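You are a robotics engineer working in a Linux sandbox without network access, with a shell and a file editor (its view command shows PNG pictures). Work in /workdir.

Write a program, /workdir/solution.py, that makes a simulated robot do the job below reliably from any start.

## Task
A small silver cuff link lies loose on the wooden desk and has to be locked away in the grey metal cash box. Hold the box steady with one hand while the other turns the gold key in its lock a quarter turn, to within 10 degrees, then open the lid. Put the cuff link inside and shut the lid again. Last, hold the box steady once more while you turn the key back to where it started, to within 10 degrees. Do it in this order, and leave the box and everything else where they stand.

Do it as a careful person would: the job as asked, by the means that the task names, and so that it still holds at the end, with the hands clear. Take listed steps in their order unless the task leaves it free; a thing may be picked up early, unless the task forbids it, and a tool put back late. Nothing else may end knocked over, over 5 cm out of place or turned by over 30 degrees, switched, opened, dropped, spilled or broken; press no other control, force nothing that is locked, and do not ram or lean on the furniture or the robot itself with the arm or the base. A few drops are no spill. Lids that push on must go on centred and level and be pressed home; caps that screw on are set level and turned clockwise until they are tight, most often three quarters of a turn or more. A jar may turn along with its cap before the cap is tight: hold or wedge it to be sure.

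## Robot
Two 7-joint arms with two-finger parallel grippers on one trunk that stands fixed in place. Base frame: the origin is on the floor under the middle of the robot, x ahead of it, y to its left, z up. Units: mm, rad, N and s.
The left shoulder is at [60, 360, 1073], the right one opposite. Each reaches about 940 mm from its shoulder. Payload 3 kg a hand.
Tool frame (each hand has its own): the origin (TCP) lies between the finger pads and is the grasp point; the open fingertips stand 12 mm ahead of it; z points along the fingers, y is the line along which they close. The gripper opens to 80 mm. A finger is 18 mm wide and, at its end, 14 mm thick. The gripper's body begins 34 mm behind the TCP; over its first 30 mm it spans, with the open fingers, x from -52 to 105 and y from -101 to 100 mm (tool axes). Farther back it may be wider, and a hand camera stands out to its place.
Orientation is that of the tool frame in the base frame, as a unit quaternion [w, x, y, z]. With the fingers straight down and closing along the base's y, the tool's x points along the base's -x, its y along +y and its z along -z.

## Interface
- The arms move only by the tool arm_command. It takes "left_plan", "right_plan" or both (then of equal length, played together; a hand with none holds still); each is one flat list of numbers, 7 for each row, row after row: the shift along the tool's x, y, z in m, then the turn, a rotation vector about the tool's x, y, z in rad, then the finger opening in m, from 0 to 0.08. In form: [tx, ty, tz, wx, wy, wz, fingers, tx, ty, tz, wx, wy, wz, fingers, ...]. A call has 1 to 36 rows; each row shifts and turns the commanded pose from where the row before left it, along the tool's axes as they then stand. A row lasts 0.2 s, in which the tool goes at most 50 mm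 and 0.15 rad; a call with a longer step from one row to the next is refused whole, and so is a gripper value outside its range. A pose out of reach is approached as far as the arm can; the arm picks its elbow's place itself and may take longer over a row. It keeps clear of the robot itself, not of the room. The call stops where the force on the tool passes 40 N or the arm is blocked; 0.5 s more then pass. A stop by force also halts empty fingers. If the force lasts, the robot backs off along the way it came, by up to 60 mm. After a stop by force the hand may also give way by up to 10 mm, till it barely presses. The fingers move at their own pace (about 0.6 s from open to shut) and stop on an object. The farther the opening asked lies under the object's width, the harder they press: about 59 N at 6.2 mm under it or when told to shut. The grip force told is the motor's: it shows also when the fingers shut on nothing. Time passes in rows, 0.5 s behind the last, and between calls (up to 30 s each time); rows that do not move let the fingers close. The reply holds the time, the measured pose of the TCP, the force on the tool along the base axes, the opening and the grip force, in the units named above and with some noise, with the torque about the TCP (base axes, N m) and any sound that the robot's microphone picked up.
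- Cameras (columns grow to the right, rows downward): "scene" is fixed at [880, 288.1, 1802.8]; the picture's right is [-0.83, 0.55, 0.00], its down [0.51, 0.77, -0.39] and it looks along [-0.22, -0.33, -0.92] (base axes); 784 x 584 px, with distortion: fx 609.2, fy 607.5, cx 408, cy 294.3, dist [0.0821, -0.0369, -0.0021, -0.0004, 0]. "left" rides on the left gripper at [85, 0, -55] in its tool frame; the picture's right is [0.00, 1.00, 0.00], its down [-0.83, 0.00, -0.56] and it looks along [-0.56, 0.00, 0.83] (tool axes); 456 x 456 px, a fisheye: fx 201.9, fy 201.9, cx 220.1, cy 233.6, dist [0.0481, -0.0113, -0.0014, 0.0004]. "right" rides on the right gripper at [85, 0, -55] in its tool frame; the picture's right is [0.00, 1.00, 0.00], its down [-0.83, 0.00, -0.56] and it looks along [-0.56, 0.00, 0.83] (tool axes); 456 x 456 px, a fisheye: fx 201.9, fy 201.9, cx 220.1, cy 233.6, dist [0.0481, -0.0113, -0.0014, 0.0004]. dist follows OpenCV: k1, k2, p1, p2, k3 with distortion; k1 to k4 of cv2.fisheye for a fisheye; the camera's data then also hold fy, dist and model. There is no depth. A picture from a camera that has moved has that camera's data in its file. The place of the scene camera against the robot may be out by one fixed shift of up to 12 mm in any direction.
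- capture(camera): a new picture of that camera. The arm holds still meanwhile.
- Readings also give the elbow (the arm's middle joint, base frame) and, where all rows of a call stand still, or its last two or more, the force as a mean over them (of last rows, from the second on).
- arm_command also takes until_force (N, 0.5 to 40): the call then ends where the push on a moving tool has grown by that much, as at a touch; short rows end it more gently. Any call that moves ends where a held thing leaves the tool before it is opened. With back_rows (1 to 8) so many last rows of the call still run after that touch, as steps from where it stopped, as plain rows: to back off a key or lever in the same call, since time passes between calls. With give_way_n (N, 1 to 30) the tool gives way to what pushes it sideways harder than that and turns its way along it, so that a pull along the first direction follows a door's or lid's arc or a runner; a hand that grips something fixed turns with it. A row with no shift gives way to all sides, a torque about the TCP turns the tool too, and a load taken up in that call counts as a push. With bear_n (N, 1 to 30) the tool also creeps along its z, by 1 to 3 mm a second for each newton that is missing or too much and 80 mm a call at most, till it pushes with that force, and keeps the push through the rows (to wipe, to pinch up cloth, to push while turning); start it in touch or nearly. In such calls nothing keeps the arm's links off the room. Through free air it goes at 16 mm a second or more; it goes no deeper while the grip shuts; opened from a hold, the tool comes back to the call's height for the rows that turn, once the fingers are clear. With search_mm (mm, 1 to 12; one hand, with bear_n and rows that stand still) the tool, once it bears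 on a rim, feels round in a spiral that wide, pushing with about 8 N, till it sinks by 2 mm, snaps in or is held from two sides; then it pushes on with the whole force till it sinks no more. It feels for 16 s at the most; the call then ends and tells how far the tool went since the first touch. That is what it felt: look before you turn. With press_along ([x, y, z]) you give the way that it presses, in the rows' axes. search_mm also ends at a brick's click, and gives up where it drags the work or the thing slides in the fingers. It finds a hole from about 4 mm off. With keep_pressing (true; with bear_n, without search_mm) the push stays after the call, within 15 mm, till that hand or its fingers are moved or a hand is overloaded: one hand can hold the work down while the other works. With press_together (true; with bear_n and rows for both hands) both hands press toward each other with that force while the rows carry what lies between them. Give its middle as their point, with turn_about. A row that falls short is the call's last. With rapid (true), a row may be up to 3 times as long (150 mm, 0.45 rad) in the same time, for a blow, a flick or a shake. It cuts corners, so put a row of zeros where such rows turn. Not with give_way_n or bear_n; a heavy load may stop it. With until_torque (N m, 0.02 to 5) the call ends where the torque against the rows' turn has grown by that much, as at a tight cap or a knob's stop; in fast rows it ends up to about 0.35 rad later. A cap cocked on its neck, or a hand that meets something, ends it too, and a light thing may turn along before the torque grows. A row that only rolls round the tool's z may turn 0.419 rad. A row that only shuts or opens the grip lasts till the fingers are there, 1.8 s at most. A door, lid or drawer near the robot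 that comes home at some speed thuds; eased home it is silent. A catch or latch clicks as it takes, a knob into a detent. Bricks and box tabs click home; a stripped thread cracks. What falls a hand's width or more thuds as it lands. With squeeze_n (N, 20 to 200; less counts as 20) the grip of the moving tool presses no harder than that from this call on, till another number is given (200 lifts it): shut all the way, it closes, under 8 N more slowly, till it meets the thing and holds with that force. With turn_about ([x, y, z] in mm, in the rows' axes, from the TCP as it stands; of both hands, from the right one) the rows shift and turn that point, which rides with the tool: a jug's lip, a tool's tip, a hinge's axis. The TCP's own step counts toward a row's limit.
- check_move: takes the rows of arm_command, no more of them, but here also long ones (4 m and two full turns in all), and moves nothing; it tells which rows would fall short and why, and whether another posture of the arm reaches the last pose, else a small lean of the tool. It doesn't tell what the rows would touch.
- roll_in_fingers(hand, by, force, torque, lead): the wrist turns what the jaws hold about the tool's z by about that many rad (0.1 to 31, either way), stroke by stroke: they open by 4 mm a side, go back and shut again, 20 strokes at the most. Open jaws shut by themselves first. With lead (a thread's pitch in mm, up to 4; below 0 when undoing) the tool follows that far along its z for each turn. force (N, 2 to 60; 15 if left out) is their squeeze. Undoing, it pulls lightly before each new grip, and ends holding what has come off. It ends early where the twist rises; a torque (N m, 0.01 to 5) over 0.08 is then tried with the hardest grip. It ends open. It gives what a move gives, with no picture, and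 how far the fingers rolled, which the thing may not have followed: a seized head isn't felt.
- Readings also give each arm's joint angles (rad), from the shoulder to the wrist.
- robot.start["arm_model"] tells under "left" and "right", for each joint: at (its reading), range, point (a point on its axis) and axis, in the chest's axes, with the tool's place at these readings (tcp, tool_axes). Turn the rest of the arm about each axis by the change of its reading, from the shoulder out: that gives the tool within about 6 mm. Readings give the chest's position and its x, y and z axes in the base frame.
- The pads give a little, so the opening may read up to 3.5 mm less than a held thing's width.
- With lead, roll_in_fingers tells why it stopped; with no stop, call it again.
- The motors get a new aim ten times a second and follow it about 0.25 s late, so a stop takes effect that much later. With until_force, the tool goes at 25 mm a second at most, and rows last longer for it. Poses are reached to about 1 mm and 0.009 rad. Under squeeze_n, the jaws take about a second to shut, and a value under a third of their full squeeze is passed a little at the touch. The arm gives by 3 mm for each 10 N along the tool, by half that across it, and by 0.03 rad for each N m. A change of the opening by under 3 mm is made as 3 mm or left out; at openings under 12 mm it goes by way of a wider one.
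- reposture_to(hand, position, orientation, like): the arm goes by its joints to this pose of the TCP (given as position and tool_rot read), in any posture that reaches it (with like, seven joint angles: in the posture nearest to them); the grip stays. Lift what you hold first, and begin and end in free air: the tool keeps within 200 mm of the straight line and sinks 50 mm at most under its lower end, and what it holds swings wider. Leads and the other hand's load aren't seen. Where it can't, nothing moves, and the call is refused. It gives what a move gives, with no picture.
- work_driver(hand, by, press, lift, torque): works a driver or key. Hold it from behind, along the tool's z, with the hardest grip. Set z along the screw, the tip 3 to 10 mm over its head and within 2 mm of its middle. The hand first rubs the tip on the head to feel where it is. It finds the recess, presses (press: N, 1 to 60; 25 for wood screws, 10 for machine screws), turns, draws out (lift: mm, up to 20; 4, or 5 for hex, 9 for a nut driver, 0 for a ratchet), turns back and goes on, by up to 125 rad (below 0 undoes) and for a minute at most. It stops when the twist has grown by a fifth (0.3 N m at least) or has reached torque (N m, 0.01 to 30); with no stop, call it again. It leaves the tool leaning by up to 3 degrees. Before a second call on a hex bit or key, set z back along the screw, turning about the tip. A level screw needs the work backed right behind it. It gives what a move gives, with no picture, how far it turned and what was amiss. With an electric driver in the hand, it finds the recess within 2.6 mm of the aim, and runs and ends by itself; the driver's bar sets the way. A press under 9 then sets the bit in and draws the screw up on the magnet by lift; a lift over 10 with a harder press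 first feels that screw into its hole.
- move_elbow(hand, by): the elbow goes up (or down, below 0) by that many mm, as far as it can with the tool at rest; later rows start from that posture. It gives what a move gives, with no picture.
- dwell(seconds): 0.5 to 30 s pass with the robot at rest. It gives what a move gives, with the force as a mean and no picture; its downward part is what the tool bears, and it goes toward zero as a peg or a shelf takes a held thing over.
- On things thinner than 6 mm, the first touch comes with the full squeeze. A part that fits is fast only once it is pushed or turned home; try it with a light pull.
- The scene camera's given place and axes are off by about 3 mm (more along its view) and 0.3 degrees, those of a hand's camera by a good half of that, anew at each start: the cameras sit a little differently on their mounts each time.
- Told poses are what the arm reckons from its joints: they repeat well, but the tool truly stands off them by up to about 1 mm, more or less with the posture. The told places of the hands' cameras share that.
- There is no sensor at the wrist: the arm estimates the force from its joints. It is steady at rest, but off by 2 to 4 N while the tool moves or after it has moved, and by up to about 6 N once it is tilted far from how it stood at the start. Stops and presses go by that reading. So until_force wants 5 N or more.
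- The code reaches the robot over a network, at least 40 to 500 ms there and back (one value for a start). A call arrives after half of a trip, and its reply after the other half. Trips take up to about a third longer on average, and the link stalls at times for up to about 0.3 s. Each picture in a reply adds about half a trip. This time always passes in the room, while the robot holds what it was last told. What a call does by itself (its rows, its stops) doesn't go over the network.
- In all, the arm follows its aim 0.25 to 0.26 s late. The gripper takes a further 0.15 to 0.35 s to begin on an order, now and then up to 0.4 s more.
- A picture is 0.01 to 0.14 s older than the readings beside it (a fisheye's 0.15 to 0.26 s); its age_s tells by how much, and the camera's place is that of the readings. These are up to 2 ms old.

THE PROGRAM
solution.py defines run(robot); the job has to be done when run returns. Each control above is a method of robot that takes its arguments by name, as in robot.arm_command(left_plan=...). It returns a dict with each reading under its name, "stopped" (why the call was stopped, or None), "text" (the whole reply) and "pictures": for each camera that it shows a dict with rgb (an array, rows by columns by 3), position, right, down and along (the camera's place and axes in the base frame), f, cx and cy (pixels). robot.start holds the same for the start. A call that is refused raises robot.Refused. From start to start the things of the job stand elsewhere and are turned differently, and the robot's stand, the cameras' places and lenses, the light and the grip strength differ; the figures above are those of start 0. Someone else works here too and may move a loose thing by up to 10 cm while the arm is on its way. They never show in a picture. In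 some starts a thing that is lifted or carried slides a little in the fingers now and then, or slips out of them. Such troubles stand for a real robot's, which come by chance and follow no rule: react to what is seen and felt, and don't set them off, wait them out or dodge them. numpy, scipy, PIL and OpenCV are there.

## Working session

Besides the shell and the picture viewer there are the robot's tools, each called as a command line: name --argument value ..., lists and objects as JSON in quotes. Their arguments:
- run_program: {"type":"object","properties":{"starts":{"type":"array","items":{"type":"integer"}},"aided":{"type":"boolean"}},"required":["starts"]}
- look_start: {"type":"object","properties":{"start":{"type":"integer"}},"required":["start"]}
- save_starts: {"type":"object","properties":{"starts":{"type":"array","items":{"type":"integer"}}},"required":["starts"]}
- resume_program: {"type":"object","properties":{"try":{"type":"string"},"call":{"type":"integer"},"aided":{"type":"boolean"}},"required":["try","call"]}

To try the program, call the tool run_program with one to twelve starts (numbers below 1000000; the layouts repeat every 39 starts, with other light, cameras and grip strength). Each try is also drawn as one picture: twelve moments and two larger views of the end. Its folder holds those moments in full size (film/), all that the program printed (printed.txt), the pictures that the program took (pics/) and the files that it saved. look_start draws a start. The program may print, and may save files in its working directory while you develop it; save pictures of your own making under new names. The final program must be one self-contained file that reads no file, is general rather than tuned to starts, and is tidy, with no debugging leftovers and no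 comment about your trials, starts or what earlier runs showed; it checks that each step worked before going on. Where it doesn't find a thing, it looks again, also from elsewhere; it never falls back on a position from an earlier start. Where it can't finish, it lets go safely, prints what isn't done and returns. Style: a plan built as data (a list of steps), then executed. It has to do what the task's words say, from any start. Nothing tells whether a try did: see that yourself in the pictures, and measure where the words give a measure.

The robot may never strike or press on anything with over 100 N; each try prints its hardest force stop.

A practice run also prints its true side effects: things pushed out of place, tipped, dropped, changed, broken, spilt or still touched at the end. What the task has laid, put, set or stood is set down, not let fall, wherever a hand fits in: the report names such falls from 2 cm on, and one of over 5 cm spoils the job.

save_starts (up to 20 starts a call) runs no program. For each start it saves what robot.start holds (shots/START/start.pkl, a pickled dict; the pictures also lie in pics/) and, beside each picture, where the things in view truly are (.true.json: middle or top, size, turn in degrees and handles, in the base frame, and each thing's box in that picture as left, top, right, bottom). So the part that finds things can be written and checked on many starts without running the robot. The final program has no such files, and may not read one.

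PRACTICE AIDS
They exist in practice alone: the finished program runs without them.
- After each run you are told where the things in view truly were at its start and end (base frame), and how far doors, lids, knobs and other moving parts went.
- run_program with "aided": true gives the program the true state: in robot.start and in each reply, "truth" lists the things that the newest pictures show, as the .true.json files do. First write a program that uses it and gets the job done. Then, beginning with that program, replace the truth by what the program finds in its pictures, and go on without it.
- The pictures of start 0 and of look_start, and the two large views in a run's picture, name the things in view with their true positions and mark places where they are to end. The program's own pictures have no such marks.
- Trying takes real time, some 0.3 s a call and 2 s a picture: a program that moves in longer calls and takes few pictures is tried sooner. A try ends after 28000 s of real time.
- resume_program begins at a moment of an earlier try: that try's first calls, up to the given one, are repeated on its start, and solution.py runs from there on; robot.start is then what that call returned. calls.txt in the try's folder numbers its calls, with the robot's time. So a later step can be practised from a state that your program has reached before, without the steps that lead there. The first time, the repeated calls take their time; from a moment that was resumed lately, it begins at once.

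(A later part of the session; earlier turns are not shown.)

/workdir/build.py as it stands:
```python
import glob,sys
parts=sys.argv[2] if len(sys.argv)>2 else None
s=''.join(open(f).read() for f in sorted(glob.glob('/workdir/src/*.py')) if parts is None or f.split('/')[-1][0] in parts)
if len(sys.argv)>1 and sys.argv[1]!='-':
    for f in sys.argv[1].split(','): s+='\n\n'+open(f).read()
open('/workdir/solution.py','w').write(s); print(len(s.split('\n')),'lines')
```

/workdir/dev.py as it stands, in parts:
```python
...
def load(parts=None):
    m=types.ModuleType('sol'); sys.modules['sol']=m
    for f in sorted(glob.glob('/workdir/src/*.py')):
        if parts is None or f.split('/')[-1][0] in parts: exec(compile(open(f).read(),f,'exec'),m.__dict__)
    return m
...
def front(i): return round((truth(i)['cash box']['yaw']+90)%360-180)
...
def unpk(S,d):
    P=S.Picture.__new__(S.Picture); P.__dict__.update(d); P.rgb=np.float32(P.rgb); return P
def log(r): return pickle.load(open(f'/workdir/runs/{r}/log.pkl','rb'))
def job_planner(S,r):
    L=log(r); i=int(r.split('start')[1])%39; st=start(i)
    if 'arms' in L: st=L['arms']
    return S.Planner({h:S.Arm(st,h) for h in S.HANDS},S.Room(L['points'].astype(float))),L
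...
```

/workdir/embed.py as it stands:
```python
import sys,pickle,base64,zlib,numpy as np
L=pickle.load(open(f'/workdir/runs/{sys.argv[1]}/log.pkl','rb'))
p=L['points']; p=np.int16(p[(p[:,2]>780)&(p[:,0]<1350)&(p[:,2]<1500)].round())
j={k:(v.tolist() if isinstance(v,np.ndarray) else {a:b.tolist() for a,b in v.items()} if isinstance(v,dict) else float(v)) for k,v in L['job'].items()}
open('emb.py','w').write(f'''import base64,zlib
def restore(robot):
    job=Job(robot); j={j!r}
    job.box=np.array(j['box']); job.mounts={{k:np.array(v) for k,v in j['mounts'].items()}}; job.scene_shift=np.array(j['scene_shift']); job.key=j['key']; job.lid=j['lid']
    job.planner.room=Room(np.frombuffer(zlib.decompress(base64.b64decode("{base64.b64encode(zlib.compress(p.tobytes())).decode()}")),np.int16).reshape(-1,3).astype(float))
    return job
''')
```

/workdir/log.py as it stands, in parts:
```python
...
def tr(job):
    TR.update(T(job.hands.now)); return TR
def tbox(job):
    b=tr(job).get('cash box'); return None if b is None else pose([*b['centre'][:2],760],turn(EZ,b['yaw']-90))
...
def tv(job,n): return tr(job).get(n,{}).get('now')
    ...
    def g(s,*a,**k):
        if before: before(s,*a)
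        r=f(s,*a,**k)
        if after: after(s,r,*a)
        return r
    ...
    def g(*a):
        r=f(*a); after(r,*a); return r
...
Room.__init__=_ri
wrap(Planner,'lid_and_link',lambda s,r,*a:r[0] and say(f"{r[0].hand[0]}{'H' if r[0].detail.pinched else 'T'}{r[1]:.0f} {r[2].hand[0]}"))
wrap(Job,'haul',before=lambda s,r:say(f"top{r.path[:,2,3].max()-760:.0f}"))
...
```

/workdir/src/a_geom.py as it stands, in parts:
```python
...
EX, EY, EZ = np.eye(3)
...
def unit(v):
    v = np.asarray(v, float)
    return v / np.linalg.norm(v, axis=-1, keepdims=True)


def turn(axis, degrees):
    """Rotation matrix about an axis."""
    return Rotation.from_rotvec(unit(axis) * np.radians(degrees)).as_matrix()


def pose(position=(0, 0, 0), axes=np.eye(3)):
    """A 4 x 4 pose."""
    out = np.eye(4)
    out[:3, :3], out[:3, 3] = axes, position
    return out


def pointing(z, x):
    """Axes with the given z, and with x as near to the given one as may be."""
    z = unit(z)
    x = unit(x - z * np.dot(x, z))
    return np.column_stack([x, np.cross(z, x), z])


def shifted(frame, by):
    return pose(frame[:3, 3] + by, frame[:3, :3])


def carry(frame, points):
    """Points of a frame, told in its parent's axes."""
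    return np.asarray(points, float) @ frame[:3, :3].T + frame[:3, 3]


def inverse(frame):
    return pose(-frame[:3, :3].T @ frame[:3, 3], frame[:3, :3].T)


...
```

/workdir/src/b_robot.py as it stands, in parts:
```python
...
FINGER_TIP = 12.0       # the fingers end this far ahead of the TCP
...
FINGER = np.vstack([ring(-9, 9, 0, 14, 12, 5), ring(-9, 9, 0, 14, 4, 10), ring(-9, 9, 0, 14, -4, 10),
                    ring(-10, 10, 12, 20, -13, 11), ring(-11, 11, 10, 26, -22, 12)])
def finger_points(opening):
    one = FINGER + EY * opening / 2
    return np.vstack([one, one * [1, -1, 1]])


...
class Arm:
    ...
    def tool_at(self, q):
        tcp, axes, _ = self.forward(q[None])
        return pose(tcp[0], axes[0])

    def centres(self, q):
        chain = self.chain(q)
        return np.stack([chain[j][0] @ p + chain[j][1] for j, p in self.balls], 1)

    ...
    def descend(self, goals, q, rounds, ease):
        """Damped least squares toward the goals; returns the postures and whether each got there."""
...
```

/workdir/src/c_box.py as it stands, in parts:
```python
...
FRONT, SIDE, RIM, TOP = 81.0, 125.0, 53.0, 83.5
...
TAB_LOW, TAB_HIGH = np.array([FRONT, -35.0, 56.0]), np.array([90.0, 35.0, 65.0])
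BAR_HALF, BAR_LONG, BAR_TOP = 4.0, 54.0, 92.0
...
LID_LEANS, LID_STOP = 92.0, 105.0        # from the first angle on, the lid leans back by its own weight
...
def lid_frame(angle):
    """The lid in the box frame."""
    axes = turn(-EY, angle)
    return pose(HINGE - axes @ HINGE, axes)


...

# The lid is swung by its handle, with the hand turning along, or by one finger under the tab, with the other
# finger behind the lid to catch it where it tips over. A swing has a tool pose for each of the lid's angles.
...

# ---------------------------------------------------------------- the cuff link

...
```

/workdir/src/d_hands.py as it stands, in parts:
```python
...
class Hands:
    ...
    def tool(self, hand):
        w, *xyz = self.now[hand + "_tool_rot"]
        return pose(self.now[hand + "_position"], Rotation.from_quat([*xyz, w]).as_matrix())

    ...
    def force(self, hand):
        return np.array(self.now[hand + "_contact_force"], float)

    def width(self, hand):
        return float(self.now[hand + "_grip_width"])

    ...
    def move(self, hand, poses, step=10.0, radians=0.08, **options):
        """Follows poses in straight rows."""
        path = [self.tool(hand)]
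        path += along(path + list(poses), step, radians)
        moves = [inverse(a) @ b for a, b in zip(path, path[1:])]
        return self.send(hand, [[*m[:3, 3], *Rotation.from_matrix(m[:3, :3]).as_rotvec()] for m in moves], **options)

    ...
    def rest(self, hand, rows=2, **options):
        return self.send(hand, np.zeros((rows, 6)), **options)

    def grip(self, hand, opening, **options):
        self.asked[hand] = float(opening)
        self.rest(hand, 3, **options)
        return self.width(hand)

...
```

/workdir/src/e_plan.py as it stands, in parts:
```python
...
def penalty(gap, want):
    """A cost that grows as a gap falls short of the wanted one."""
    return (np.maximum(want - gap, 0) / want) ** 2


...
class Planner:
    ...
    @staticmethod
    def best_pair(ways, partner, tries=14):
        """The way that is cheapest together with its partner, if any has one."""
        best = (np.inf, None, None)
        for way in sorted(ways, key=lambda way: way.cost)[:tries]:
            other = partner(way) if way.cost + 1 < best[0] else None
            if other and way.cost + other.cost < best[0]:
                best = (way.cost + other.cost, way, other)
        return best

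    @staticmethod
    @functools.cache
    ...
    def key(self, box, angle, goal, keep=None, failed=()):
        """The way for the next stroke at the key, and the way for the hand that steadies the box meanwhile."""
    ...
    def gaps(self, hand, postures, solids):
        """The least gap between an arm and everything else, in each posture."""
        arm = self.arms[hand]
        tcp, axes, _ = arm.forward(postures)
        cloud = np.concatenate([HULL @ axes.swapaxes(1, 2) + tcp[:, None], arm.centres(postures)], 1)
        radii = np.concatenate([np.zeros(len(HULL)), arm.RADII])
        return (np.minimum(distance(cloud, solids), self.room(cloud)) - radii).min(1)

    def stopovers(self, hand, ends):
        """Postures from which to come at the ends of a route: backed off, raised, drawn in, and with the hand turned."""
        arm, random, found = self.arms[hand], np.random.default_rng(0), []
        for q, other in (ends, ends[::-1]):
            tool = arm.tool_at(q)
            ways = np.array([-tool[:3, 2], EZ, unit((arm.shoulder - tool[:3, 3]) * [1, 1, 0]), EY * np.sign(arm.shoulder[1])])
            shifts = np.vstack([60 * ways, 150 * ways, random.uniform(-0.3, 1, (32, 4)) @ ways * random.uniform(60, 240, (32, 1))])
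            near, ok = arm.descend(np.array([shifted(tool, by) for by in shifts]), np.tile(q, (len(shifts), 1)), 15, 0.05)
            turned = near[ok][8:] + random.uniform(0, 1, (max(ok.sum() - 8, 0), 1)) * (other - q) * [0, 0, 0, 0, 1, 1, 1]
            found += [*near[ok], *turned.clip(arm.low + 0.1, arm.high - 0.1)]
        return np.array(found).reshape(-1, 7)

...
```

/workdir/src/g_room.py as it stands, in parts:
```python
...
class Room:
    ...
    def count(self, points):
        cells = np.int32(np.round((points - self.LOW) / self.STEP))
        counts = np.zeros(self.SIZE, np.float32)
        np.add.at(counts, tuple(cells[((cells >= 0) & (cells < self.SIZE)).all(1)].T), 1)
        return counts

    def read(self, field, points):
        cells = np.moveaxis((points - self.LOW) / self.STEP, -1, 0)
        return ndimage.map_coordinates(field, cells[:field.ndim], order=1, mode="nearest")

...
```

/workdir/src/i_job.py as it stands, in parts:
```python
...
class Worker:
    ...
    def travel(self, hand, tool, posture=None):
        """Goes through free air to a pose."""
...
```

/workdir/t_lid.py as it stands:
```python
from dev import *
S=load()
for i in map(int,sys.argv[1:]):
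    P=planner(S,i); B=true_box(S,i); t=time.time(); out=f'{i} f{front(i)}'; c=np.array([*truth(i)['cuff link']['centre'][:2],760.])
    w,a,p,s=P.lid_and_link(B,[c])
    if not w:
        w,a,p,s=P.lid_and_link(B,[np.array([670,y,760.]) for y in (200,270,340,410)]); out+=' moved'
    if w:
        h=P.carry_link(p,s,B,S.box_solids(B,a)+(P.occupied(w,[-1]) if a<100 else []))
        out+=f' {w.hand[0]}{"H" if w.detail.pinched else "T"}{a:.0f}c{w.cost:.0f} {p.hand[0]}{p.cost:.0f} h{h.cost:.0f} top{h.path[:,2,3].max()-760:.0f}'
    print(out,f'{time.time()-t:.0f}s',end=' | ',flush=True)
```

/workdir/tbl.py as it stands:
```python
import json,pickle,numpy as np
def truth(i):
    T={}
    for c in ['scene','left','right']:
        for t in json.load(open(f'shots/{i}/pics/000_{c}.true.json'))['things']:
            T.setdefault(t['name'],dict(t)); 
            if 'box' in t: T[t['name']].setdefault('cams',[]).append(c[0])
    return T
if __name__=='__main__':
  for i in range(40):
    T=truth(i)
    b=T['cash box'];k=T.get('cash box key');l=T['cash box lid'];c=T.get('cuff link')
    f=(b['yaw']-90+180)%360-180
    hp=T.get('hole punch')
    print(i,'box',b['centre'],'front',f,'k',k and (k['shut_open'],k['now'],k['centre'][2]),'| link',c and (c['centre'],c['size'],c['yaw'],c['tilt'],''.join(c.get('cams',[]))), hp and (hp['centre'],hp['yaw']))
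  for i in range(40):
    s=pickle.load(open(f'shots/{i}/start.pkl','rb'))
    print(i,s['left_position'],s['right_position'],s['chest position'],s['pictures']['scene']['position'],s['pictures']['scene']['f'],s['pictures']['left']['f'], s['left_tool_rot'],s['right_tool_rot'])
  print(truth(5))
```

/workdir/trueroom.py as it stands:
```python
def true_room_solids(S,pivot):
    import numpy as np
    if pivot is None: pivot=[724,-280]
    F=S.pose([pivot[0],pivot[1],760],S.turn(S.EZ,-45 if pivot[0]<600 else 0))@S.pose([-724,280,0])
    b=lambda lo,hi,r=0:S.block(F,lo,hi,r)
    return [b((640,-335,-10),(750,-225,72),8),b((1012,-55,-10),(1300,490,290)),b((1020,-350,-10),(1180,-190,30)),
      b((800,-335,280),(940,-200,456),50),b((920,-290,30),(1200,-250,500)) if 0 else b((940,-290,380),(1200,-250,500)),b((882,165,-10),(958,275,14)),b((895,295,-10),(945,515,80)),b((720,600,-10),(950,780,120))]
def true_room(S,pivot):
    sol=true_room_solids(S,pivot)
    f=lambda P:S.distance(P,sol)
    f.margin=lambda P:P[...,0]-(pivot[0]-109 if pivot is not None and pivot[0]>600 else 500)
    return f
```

View /workdir/v/a.png

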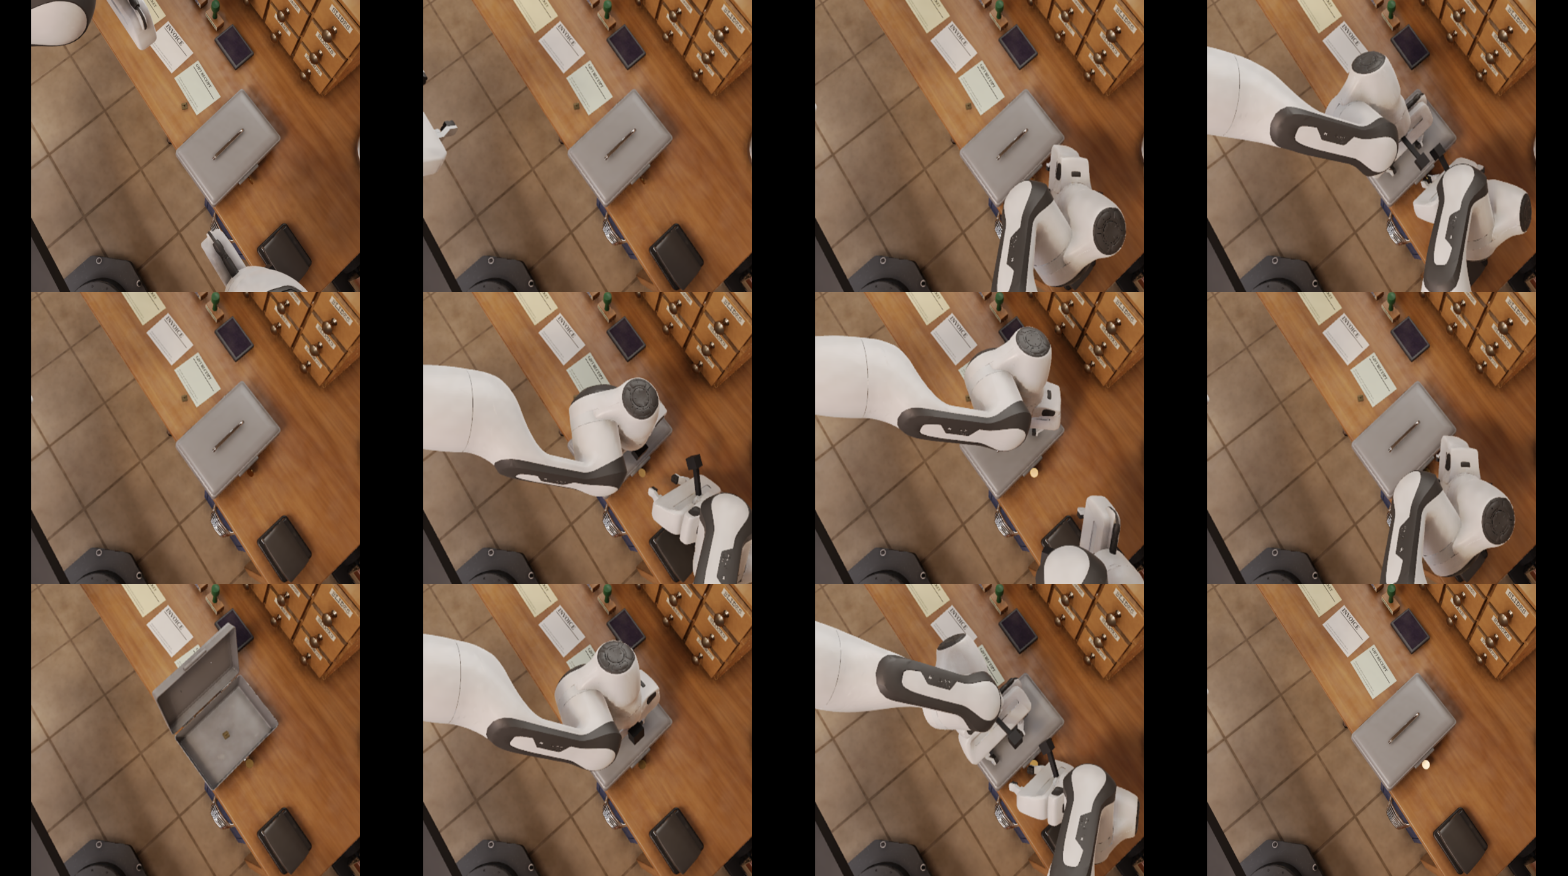

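```bash
cd /workdir; cat >> dev.py <<'E'
def sweep(S,r,t0=0,t1=9999,below=25):
    P,L=job_planner(S,r); last={}
    for n,e in enumerate(L['trace'],1):
        if 'left_position' not in e: continue
        h=e['hand']; q=np.array(e[h+'_joint angles'])
        if h in last and t0<=e['t']<=t1 and np.abs(q-last[h]).max()>.02:
            Q=np.linspace(last[h],q,25); arm=P.arms[h]; g=P.gaps(h,Q,[]); c=P.room(arm.centres(Q))-arm.RADII; k=np.unravel_index(c.argmin(),c.shape)
            off=0 if e['like'] is None else np.abs(q-e['like']).max()
            if g.min()<below or off>.25: print(n,round(e['t']),h[0],e['who'][1:4:2],f'gap {g.min():.0f} ball{k[1]} {c.min():.0f} at',arm.centres(Q)[k].round(),f'off {off:.2f}',q.round(1),np.round(e[h+'_contact_force']))
        for h in S.HANDS: last[h]=np.array(e[h+'_joint angles'])
E
python3 - <<'E'
from dev import *
S=load(); sweep(S,'029_start6',60,175,45)
import cv2
L=log('029_start6'); p=L['points']; im=np.zeros((330,1000,3),np.uint8); s=(p[:,1]<-50)&(p[:,2]>790)&(p[:,0]<1250)&(p[:,1]>-520)
q=p[s]
for u,v in ((np.int32((q[:,0]-550)/1.6),np.int32((1310-q[:,2])/1.6)),(np.int32(500+(q[:,0]-550)/1.6),np.int32((-q[:,1])/1.6))):
    ok=(u>=0)&(u<1000)&(v>=0)&(v<330); im[v[ok],u[ok]]=255
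P=unpk(S,L['links'][1]['pics'][-1]); cv2.imwrite('v/a.png',np.hstack([im,cv2.resize(np.uint8(P.rgb),(330,330))[...,::-1]]))
E
```

```text
56 70 r ['travel', 'look'] gap 41 ball12 64 at [ 768. -243. 1020.] off 0.01 [ 0.   0.7  0.3  1.7  0.9  0.5 -1. ] [1. 0. 2.]
59 74 r ['travel', 'look'] gap 37 ball10 52 at [ 708. -209. 1071.] off 0.01 [ 0.1  0.7  0.3  1.7  0.7  0.6 -1.7] [ 1. -1.  0.]
60 75 r ['travel', 'look'] gap 25 ball11 46 at [ 712. -183. 1099.] off 0.04 [ 0.1  0.7  0.2  1.6  0.4  0.6 -2.4] [ 2. -1.  2.]
64 87 r ['travel', 'turn_key'] gap 26 ball11 46 at [ 712. -183. 1099.] off 0.02 [ 0.2  0.2  0.1  1.9  0.2  0.9 -1.6] [ 0.  1. -1.]
78 109 r ['travel', 'turn_key'] gap 21 ball6 21 at [ 742. -243. 1069.] off 0.02 [0.  1.  0.2 1.2 0.6 1.3 1.5] [ 1. -1.  1.]
79 110 r ['travel', 'turn_key'] gap 24 ball6 24 at [ 741. -205. 1054.] off 0.02 [0.1 1.1 0.2 1.1 0.6 1.2 1.6] [0. 2. 1.]
82 114 r ['go', 'turn_key'] gap 32 ball12 32 at [ 718. -170.  880.] off 0.00 [0.1 1.1 0.2 1.1 0.6 1.2 1.6] [1. 2. 2.]
83 115 r ['go', 'turn_key'] gap 29 ball12 29 at [ 715. -167.  878.] off 0.00 [0.1 1.1 0.2 1.1 0.6 1.2 1.6] [2. 1. 2.]
86 118 r ['pinch', 'attempt'] gap 29 ball12 29 at [ 714. -167.  878.] off 0.00 [0.1 1.2 0.2 1.  0.6 1.3 1.6] [-5. -1.  4.]
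88 123 r ['go', 'turn_key'] gap 24 ball6 24 at [ 754. -157. 1046.] off 0.00 [0.1 1.2 0.2 0.9 0.6 1.4 1.7] [ 2.  0. -1.]
98 138 r ['back_off', 'attempt'] gap -10 ball6 -10 at [ 767. -186. 1075.] off 0.00 [0.1 1.2 0.2 0.8 0.6 1.5 1.7] [2. 1. 0.]
101 145 r ['travel', 'look'] gap -14 ball6 -14 at [ 770. -202. 1078.] off 0.02 [-0.1  1.   0.2  1.1  0.6  1.3  1. ] [ 2. -2.  2.]
102 147 r ['travel', 'look'] gap 18 ball6 18 at [ 765. -307. 1079.] off 0.02 [-0.3  0.8  0.1  1.5  0.6  1.1  0.4] [-0.  0.  1.]
103 148 r ['travel', 'look'] gap 26 ball6 60 at [ 702. -280. 1094.] off 0.03 [-0.1  0.7  0.2  1.6  0.8  0.8 -0.3] [ 1. -2.  1.]
104 150 r ['travel', 'look'] gap 28 ball6 58 at [ 696. -256. 1097.] off 0.01 [ 0.   0.7  0.3  1.7  0.9  0.5 -0.9] [ 3.  1. -0.]
107 153 r ['travel', 'look'] gap 36 ball10 53 at [ 707. -203. 1070.] off 0.02 [ 0.1  0.7  0.3  1.7  0.6  0.6 -1.7] [1. 1. 0.]
108 155 r ['travel', 'look'] gap 27 ball11 47 at [ 711. -179. 1100.] off 0.04 [ 0.1  0.7  0.2  1.6  0.4  0.6 -2.4] [ 2. -0.  1.]
112 166 r ['travel', 'turn_key'] gap 26 ball11 47 at [ 712. -179. 1098.] off 0.01 [ 0.2  0.3  0.1  1.9  0.2  0.9 -1.6] [2. 1. 1.]
```

View /workdir/v/a.png

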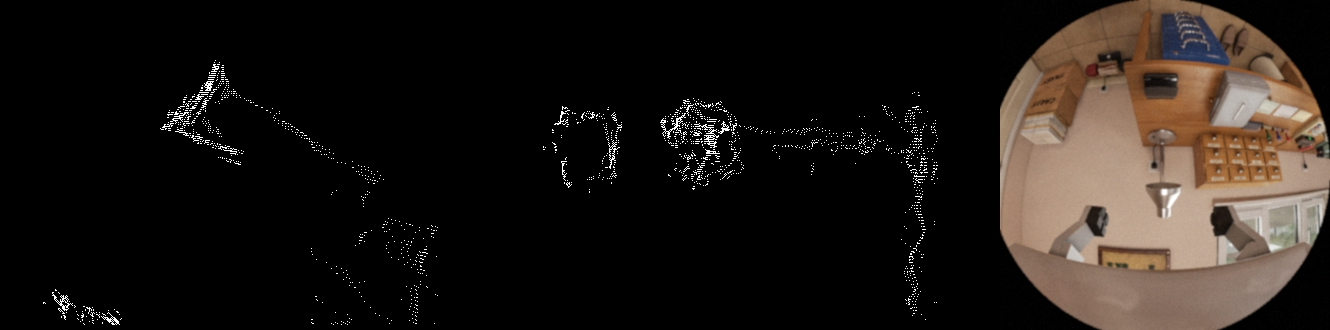

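```bash
cd /workdir
cat > p_r.py <<'E'
def run(robot):
    job=restore(robot); H=job.hands; job.lid=0; h='right'
    def st(tag):
        b=tr(job)['cash box']; B=tbox(job); print(tag,(inverse(job.box)@B)[:2,3].round(),b['centre'][2],b.get('tilt'),'lid',tv(job,'cash box lid'),'F',((H.force(h)-zero)@B[:3,:3]).round(),'w',round(H.width(h)),end=' | ')
    H.rest(h); zero=H.force(h); job.box=tbox(job); B=job.box; home=H.tool(h)
    def tab(pitch,x,z,y=23): 
        A=turn(-EY,pitch)@pointing(-EX,(inverse(B)@home)[:3,0]); pad=np.array([0,-np.sign(A[2,1])*40,12]); return B@pose(np.array([x,y,z])-A@pad,A)
    for pitch in (27,15):
        print('\npitch',pitch)
        H.move(h,[tab(pitch,95,48)],6); H.move(h,[tab(pitch,84,48)],3); st('in')
        for z in (53,56,59,62,66,72):
            H.move(h,[tab(pitch,84,z)],2); st(z)
        H.move(h,[tab(pitch,85,48),tab(pitch,110,55)],3); job.box=B=tbox(job)
    print('\npinch')
    def pin(a,pitch):
        A=turn(-EY,pitch)@pointing(-EX,EZ*np.sign((inverse(B)@home)[1,0]+1e-9)*0+EZ); return B@pose(carry(lid_frame(a),(86.5,0,60.5))-8*A[:,2],A)
    H.move(h,[shifted(H.tool(h),80*EZ+30*B[:3,0])],10)
    job.travel(h,pin(0,30)@pose(-50*EZ)); H.move(h,[pin(0,30)@pose(-4*EZ)],5); zero=H.force(h); H.move(h,[pin(0,30)@pose(-1.5*EZ)],2); st('at')
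    H.grip(h,0,squeeze_n=25); H.rest(h); st('grip')
    for a in (4,10,25,45,67,45,20,0):
        H.move(h,[pin(a,30)@pose(-1.5*EZ)],5); st(a)
E
python3 embed.py 029_start4; python3 build.py log.py,emb.py,p_r.py
```

```text
1660 lines
```

resume_program --try "029_start4" --call 291 --aided true

```text
start 4: the program ran to its end; ended at 482 s after 34 calls; force stops 0; side effects: cash box lid is still touched; picture: runs/030_start4/film.png
truly, at the start (base frame, mm): cash box middle [707.0, 129.0, 787.0], turned -81.0 degrees; cash box key middle [611.0, 114.0, 793.0], turned to 0.0 degrees (shut 0.0, open 90.0); cash box lid middle [705.0, 129.0, 837.0], turned to -0.0 degrees (shut 0.0, open 105.0); cuff link middle [625.0, 313.0, 768.0], turned -122.0 degrees; hole punch lever middle [685.0, -280.0, 818.0], turned to -0.0 degrees (shut 0.0, open 16.0); hole punch middle [695.0, -280.0, 779.0], turned -90.0 degrees
truly, at the end (base frame, mm): cash box middle [715.0, 135.0, 787.0], turned -79.0 degrees; cash box key middle [619.0, 116.0, 794.0], turned to 90.0 degrees (shut 0.0, open 90.0); cash box lid middle [713.0, 135.0, 840.0], turned to 1.5 degrees (shut 0.0, open 105.0); cuff link middle [625.0, 313.0, 768.0], turned -122.0 degrees; gift receipt card middle [761.0, 202.0, 760.0], turned -93.0 degrees; invoice card middle [760.0, 345.0, 760.0], turned -86.0 degrees; ink pad middle [920.0, 220.0, 767.0], turned -90.0 degrees; donated stamp middle [920.0, 320.0, 800.0], turned -90.0 degrees; hole punch lever middle [685.0, -280.0, 818.0], turned to -0.0 degrees (shut 0.0, open 16.0); sale ticket card middle [760.0, 490.0, 760.0], turned -91.0 degrees; hole punch middle [695.0, -280.0, 779.0], turned -90.0 degrees; top drawer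 middle [768.0, -130.0, 538.0], slid to 0.0 (shut 0.0, open 315.0); paid stamp middle [920.0, 405.0, 800.0], turned -90.0 degrees
truly, parts that move: cash box key turns from 0 (shut) to 90 (open) degrees: 0 at the start, 0 to 90 on the way, 90 at the end; cash box lid turns from 0 (shut) to 105 (open) degrees: -0 at the start, -0 to 69.1 on the way, 1.5 at the end; hole punch lever turns from 0 (shut) to 16 (open) degrees: -0 at the start, -0 to -0 on the way, -0 at the end; adding machine plus key slides from 0 (shut) to 4 (open) mm: -0 at the start, -0 to -0 on the way, -0 at the end; adding machine minus key slides from 0 (shut) to 4 (open) mm: -0 at the start, -0 to -0 on the way, -0 at the end; adding machine times key slides from 0 (shut) to 4 (open) mm: -0 at the start, -0 to -0 on the way, -0 at the end; adding machine clear key slides from 0 (shut) to 4 (open) mm: -0 at the start, -0 to -0 on the way, -0 at the end; adding machine three key slides from 0 (shut) to 4 (open) mm: -0 at the start, -0 to -0 on the way, -0 at the end

pitch 27
in [0. 0.] 787.0 1 lid -0.0 F [ 3. -1. -1.] w 80 | 53 [0. 0.] 787.0 0 lid -0.0 F [ 2. -1. -1.] w 80 | 56 [-1.  0.] 787.0 0 lid 0.0 F [ 3. -1. -4.] w 80 | 59 [-1. -1.] 787.0 0 lid 1.4 F [ 3.  1. -3.] w 80 | 62 [-1.  0.] 787.0 0 lid 2.9 F [ 2. -2. -2.] w 80 | 66 [-1.  0.] 787.0 0 lid 3.4 F [-0. -3. -3.] w 80 | 72 [-1.  0.] 787.0 0 lid 5.6 F [ 1. -1. -5.] w 80 | 
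pitch 15
in [0. 0.] 787.0 0 lid -0.0 F [ 4. -2.  0.] w 80 | 53 [0. 0.] 787.0 0 lid -0.0 F [ 4. -1. -3.] w 80 | 56 [0. 0.] 787.0 0 lid 0.0 F [ 4. -2. -5.] w 80 | 59 [0. 0.] 787.0 0 lid 1.1 F [ 2. -2. -5.] w 80 | 62 [0. 0.] 787.0 0 lid 2.1 F [ 1. -1. -4.] w 80 | 66 [0. 0.] 787.0 0 lid 3.5 F [ 3. -1. -4.] w 80 | 72 [0. 0.] 787.0 0 lid 5.1 F [ 2. -1. -4.] w 80 | 
pinch
at [-1.  0.] 787.0 0 lid -0.0 F [3. 1. 1.] w 80 | w70|grip [-1. -1.] 787.0 0 lid -0.0 F [2. 1. 1.] w 70 | 4 [-2.  0.] 787.0 0 lid 3.7 F [ 2. -2. -3.] w 70 | 10 [-3. -0.] 787.0 0 lid 10.1 F [ 2. -2. -3.] w 70 | 25 [-2.  0.] 787.0 0 lid 25.2 F [-3. -3. -5.] w 70 | 45 [-2.  0.] 787.0 0 lid 45.1 F [-1. -2. -3.] w 70 | 67 [-3.  1.] 787.0 0 lid 69.1 F [-0. -3. -1.] w 70 | 45 [-3.  1.] 787.0 0 lid 46.7 F [-1.  2.  3.] w 70 | 20 [-7. -2.] 787.0 0 lid 20.6 F [-4. -0. -2.] w 70 | 0 [-6. -1.] 787.0 0 lid 1.6 F [-3. -1.  0.] w 70 |
```

```bash
cd /workdir; python3 - <<'E'
def sub(f,a,b):
    s=open(f).read(); assert s.count(a)==1,(f,a,s.count(a)); open(f,'w').write(s.replace(a,b))
s=open('src/c_box.py').read()
a=s.index('# The lid is swung'); b=s.index('# ---------------------------------------------------------------- the cuff link')
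s=s[:a]+'''# The lid is swung by its handle, with the hand turning along, or by the two ends of its tab, which can pivot
# between the pads. A swing has a tool pose for each of the lid's angles, and the width of what is held.

Swing = collections.namedtuple("Swing", "path cost angles width")

HANDLE_OPEN = 36.0


def handle_swings(widest):
    angles, found = np.linspace(0, min(widest, LID_LEANS), 8), []
    for y, tilt, flip in itertools.product((-32, 0, 32), range(-50, 51, 10), (-1, 1)):
        axes = turn(EX, tilt) @ pointing(-EZ, flip * EY)
        grip = pose((0, y - 8 * axes[1, 2], TOP + 1 - (finger_points(0) @ axes[2]).min()), axes)
        path = [lid_frame(angle) @ grip for angle in angles]
        found.append(Swing([path[0] @ pose(-45 * EZ), *path, path[-1] @ pose(-50 * (widest == LID_STOP) * EZ)],
                           (tilt / 45) ** 2, angles, 2 * BAR_HALF))
    return found


def tab_swings(widest):
    """The pivot lies near that corner of the pads which would else run into the lid's front."""
    angles, found = np.linspace(0, min(widest, LID_STOP - 1), 10), []
    for first, last, flip in itertools.product(range(5, 66, 10), range(-85, 46, 10), (-1, 1)):
        turns = np.array([turn(-EY, pitch) @ pointing(-EX, flip * EZ) for pitch in np.linspace(first, last, len(angles))])
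        pivots = np.array([(x, 0, FINGER_TIP - 3.5) for x in range(-6, 7)])
        reaches = [-((FINGER - pivot) @ turns[:, 0].T).min() for pivot in pivots]
        pivot, reach = pivots[np.argmin(reaches)], min(reaches)
        if reach < 7:
            middle = np.array([FRONT + 0.5 + max(reach, 4.5), 0, (TAB_LOW[2] + TAB_HIGH[2]) / 2])
            path = [lid_frame(angle) @ pose(middle - axes @ pivot, axes) for angle, axes in zip(angles, turns)]
            away = shifted(path[-1], 40 * (widest == LID_STOP) * lid_frame(widest)[:3, 0])
            cost = 0.7 + max(reach - 4.5, 0) + ((first - last) / 70) ** 2
            found.append(Swing([path[0] @ pose(-45 * EZ), *path, away], cost, angles, TAB_HIGH[1] - TAB_LOW[1]))
    return found


'''+s[b:]
open('src/c_box.py','w').write(s)
sub('src/d_hands.py','''    def grip(self, hand, opening, **options):
        self.asked[hand] = float(opening)
        self.rest(hand, 3, **options)''','''    def grip(self, hand, opening, squeeze=200):
        self.asked[hand] = float(opening)
        self.rest(hand, 3, squeeze_n=squeeze)''')
sub('src/e_plan.py','''    def best_pair(ways, partner, tries=14):
        """The way that is cheapest together with its partner, if any has one."""
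        best = (np.inf, None, None)
        for way in sorted(ways, key=lambda way: way.cost)[:tries]:
            other''','''    def best_pair(ways, partner, tries=14):
        """The way that is cheapest together with its partner. Ways very like one that was tried are passed over."""
        best, tried = (np.inf, None, None), []
        for way in sorted(ways, key=lambda way: way.cost):
            if len(tried) >= tries * (1 if best[1] else 3):
                break
            if any(np.abs(way.postures[[0, -1]] - postures).max() < 0.16 for postures in tried):
                continue
            tried.append(way.postures[[0, -1]])
            other''')
s=open('src/e_plan.py').read()
s=s[:s.index('    def stopovers')]+'''    def stopovers(self, hand, ends, random):
        """Postures from which to come at the ends of a route: backed off, raised, drawn in, and with the hand turned."""
        arm, found = self.arms[hand], []
        for q, other in (ends, ends[::-1]):
            tool, outward = arm.tool_at(q), EY * np.sign(arm.shoulder[1])
            ways = np.array([-tool[:3, 2], EZ, unit((arm.shoulder - tool[:3, 3]) * [1, 1, 0]), outward])
            mixed = random.uniform(-0.4, 1, (36, 4)) @ ways * random.uniform(30, 240, (36, 1))
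            goals = np.array([shifted(tool, by) for by in np.vstack([60 * ways, 150 * ways, mixed])])
            near, ok = arm.descend(goals, np.tile(q, (len(goals), 1)), 15, 0.05)
            turned = near[ok] + random.uniform(0, 1, (ok.sum(), 3)) @ np.diag(other - q)[4:]
            found += [*near[ok], *turned.clip(arm.low + 0.1, arm.high - 0.1)]
        return np.array(found).reshape(-1, 7)

    def route(self, hand, start, goal, solids):
        """Postures that lead through free air from one posture to another, or None."""
        ends, random = np.array([start, goal]), np.random.default_rng(0)
        nodes = ends
        for wanted in (18, 14, 10, 6):
            least = min(wanted, self.gaps(hand, ends, solids).min() - 2)
            nodes = np.vstack([nodes, self.stopovers(hand, ends, random)])
            gaps = self.gaps(hand, nodes, solids)
            found = self.thread(hand, nodes[gaps > least], penalty(gaps[gaps > least], 60), solids, least)
            if found:
                return found
        return None

    def thread(self, hand, nodes, crowded, solids, least):
        """The best chain of postures from the first to the second; legs are checked only when they are wanted."""
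        lengths = np.abs((nodes[:, None] - nodes) * [1, 1, 1, 1, 0.6, 0.6, 0.3]).max(2)
        costs, checked = 0.3 + lengths + lengths ** 2 / 4 + np.add.outer(crowded, crowded), set()
        for _ in range(400):
            _, before = csgraph.dijkstra(costs, indices=1, return_predecessors=True)
            if before[0] < 0:
                break
            order = [0]
            while order[-1] != 1:
                order.append(before[order[-1]])
            legs = [(i, j) for i, j in zip(order, order[1:]) if (i, j) not in checked]
            if not legs:
                return list(nodes[order])
            for i, j in legs:
                gaps = self.gaps(hand, np.linspace(nodes[i], nodes[j], int(lengths[i, j] / 0.03) + 3), solids)
                costs[i, j] = costs[j, i] = costs[i, j] + penalty(gaps, 40).sum() / 8 if gaps.min() > least else np.inf
                checked |= {(i, j), (j, i)}
                if gaps.min() <= least:
                    costs[[i, j]] += 0.05
                    costs[:, [i, j]] += 0.05
        return None
'''
open('src/e_plan.py','w').write(s)
E
python3 - <<'E'
from dev import *
S=load(); P,L=job_planner(S,'029_start6')
for h,a,b,sol in L['routes']:
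    t=time.time(); r=P.route(h,a,b,sol)
    print(h,r and len(r),r and min(P.gaps(h,np.linspace(x,y,40),sol).min() for x,y in zip(r,r[1:])).round(),f'{time.time()-t:.1f}s',end=' | ')
P,L=job_planner(S,'028_start2'); k,h=P.key(L['job']['box'],73,90); print(k and (k.cost,h.cost))
E
sed -i 's/w.detail.pinched/w.detail.width<20/' t_lid.py; sed -i "s/r\[0\].detail.pinched/r[0].detail.width<20/" log.py
(python3 t_lid.py 2 4 7 9 14 15 19 > v/l1.txt &); python3 t_lid.py 25 26 30 32 8 20 24 27; sleep 15; cat v/l1.txt
```

```text
right 4 19.0 0.7s | left 4 17.0 1.1s | right None None 11.3s | right None None 11.1s | right 4 14.0 2.4s | right 3 12.0 6.3s | (np.float64(3.6005383713003627), np.float64(3.907807132737361))
25 f149 rT105c1 r0 h4 top94 6s | 26 f135 moved 6s | 30 f151 rT105c4 l0 h3 top94 5s | 32 f-151 lT105c3 l0 h3 top94 5s | 8 f104 rH67c1 l1 h3 top166 8s | 20 f80 rH67c2 l2 h3 top94 7s | 24 f130 rH67c4 l1 h3 top166 6s | 27 f12 moved 5s | 2 f-178 moved 7s | 4 f-171 lT105c3 l0 h4 top94 4s | 7 f77 lH105c3 l0 h3 top94 6s | 9 f-131 moved lH56c2 r6 h8 top94 11s | 14 f68 moved 5s | 15 f-115 lH105c4 l0 h3 top94 3s | 19 f162 moved 7s | 
```

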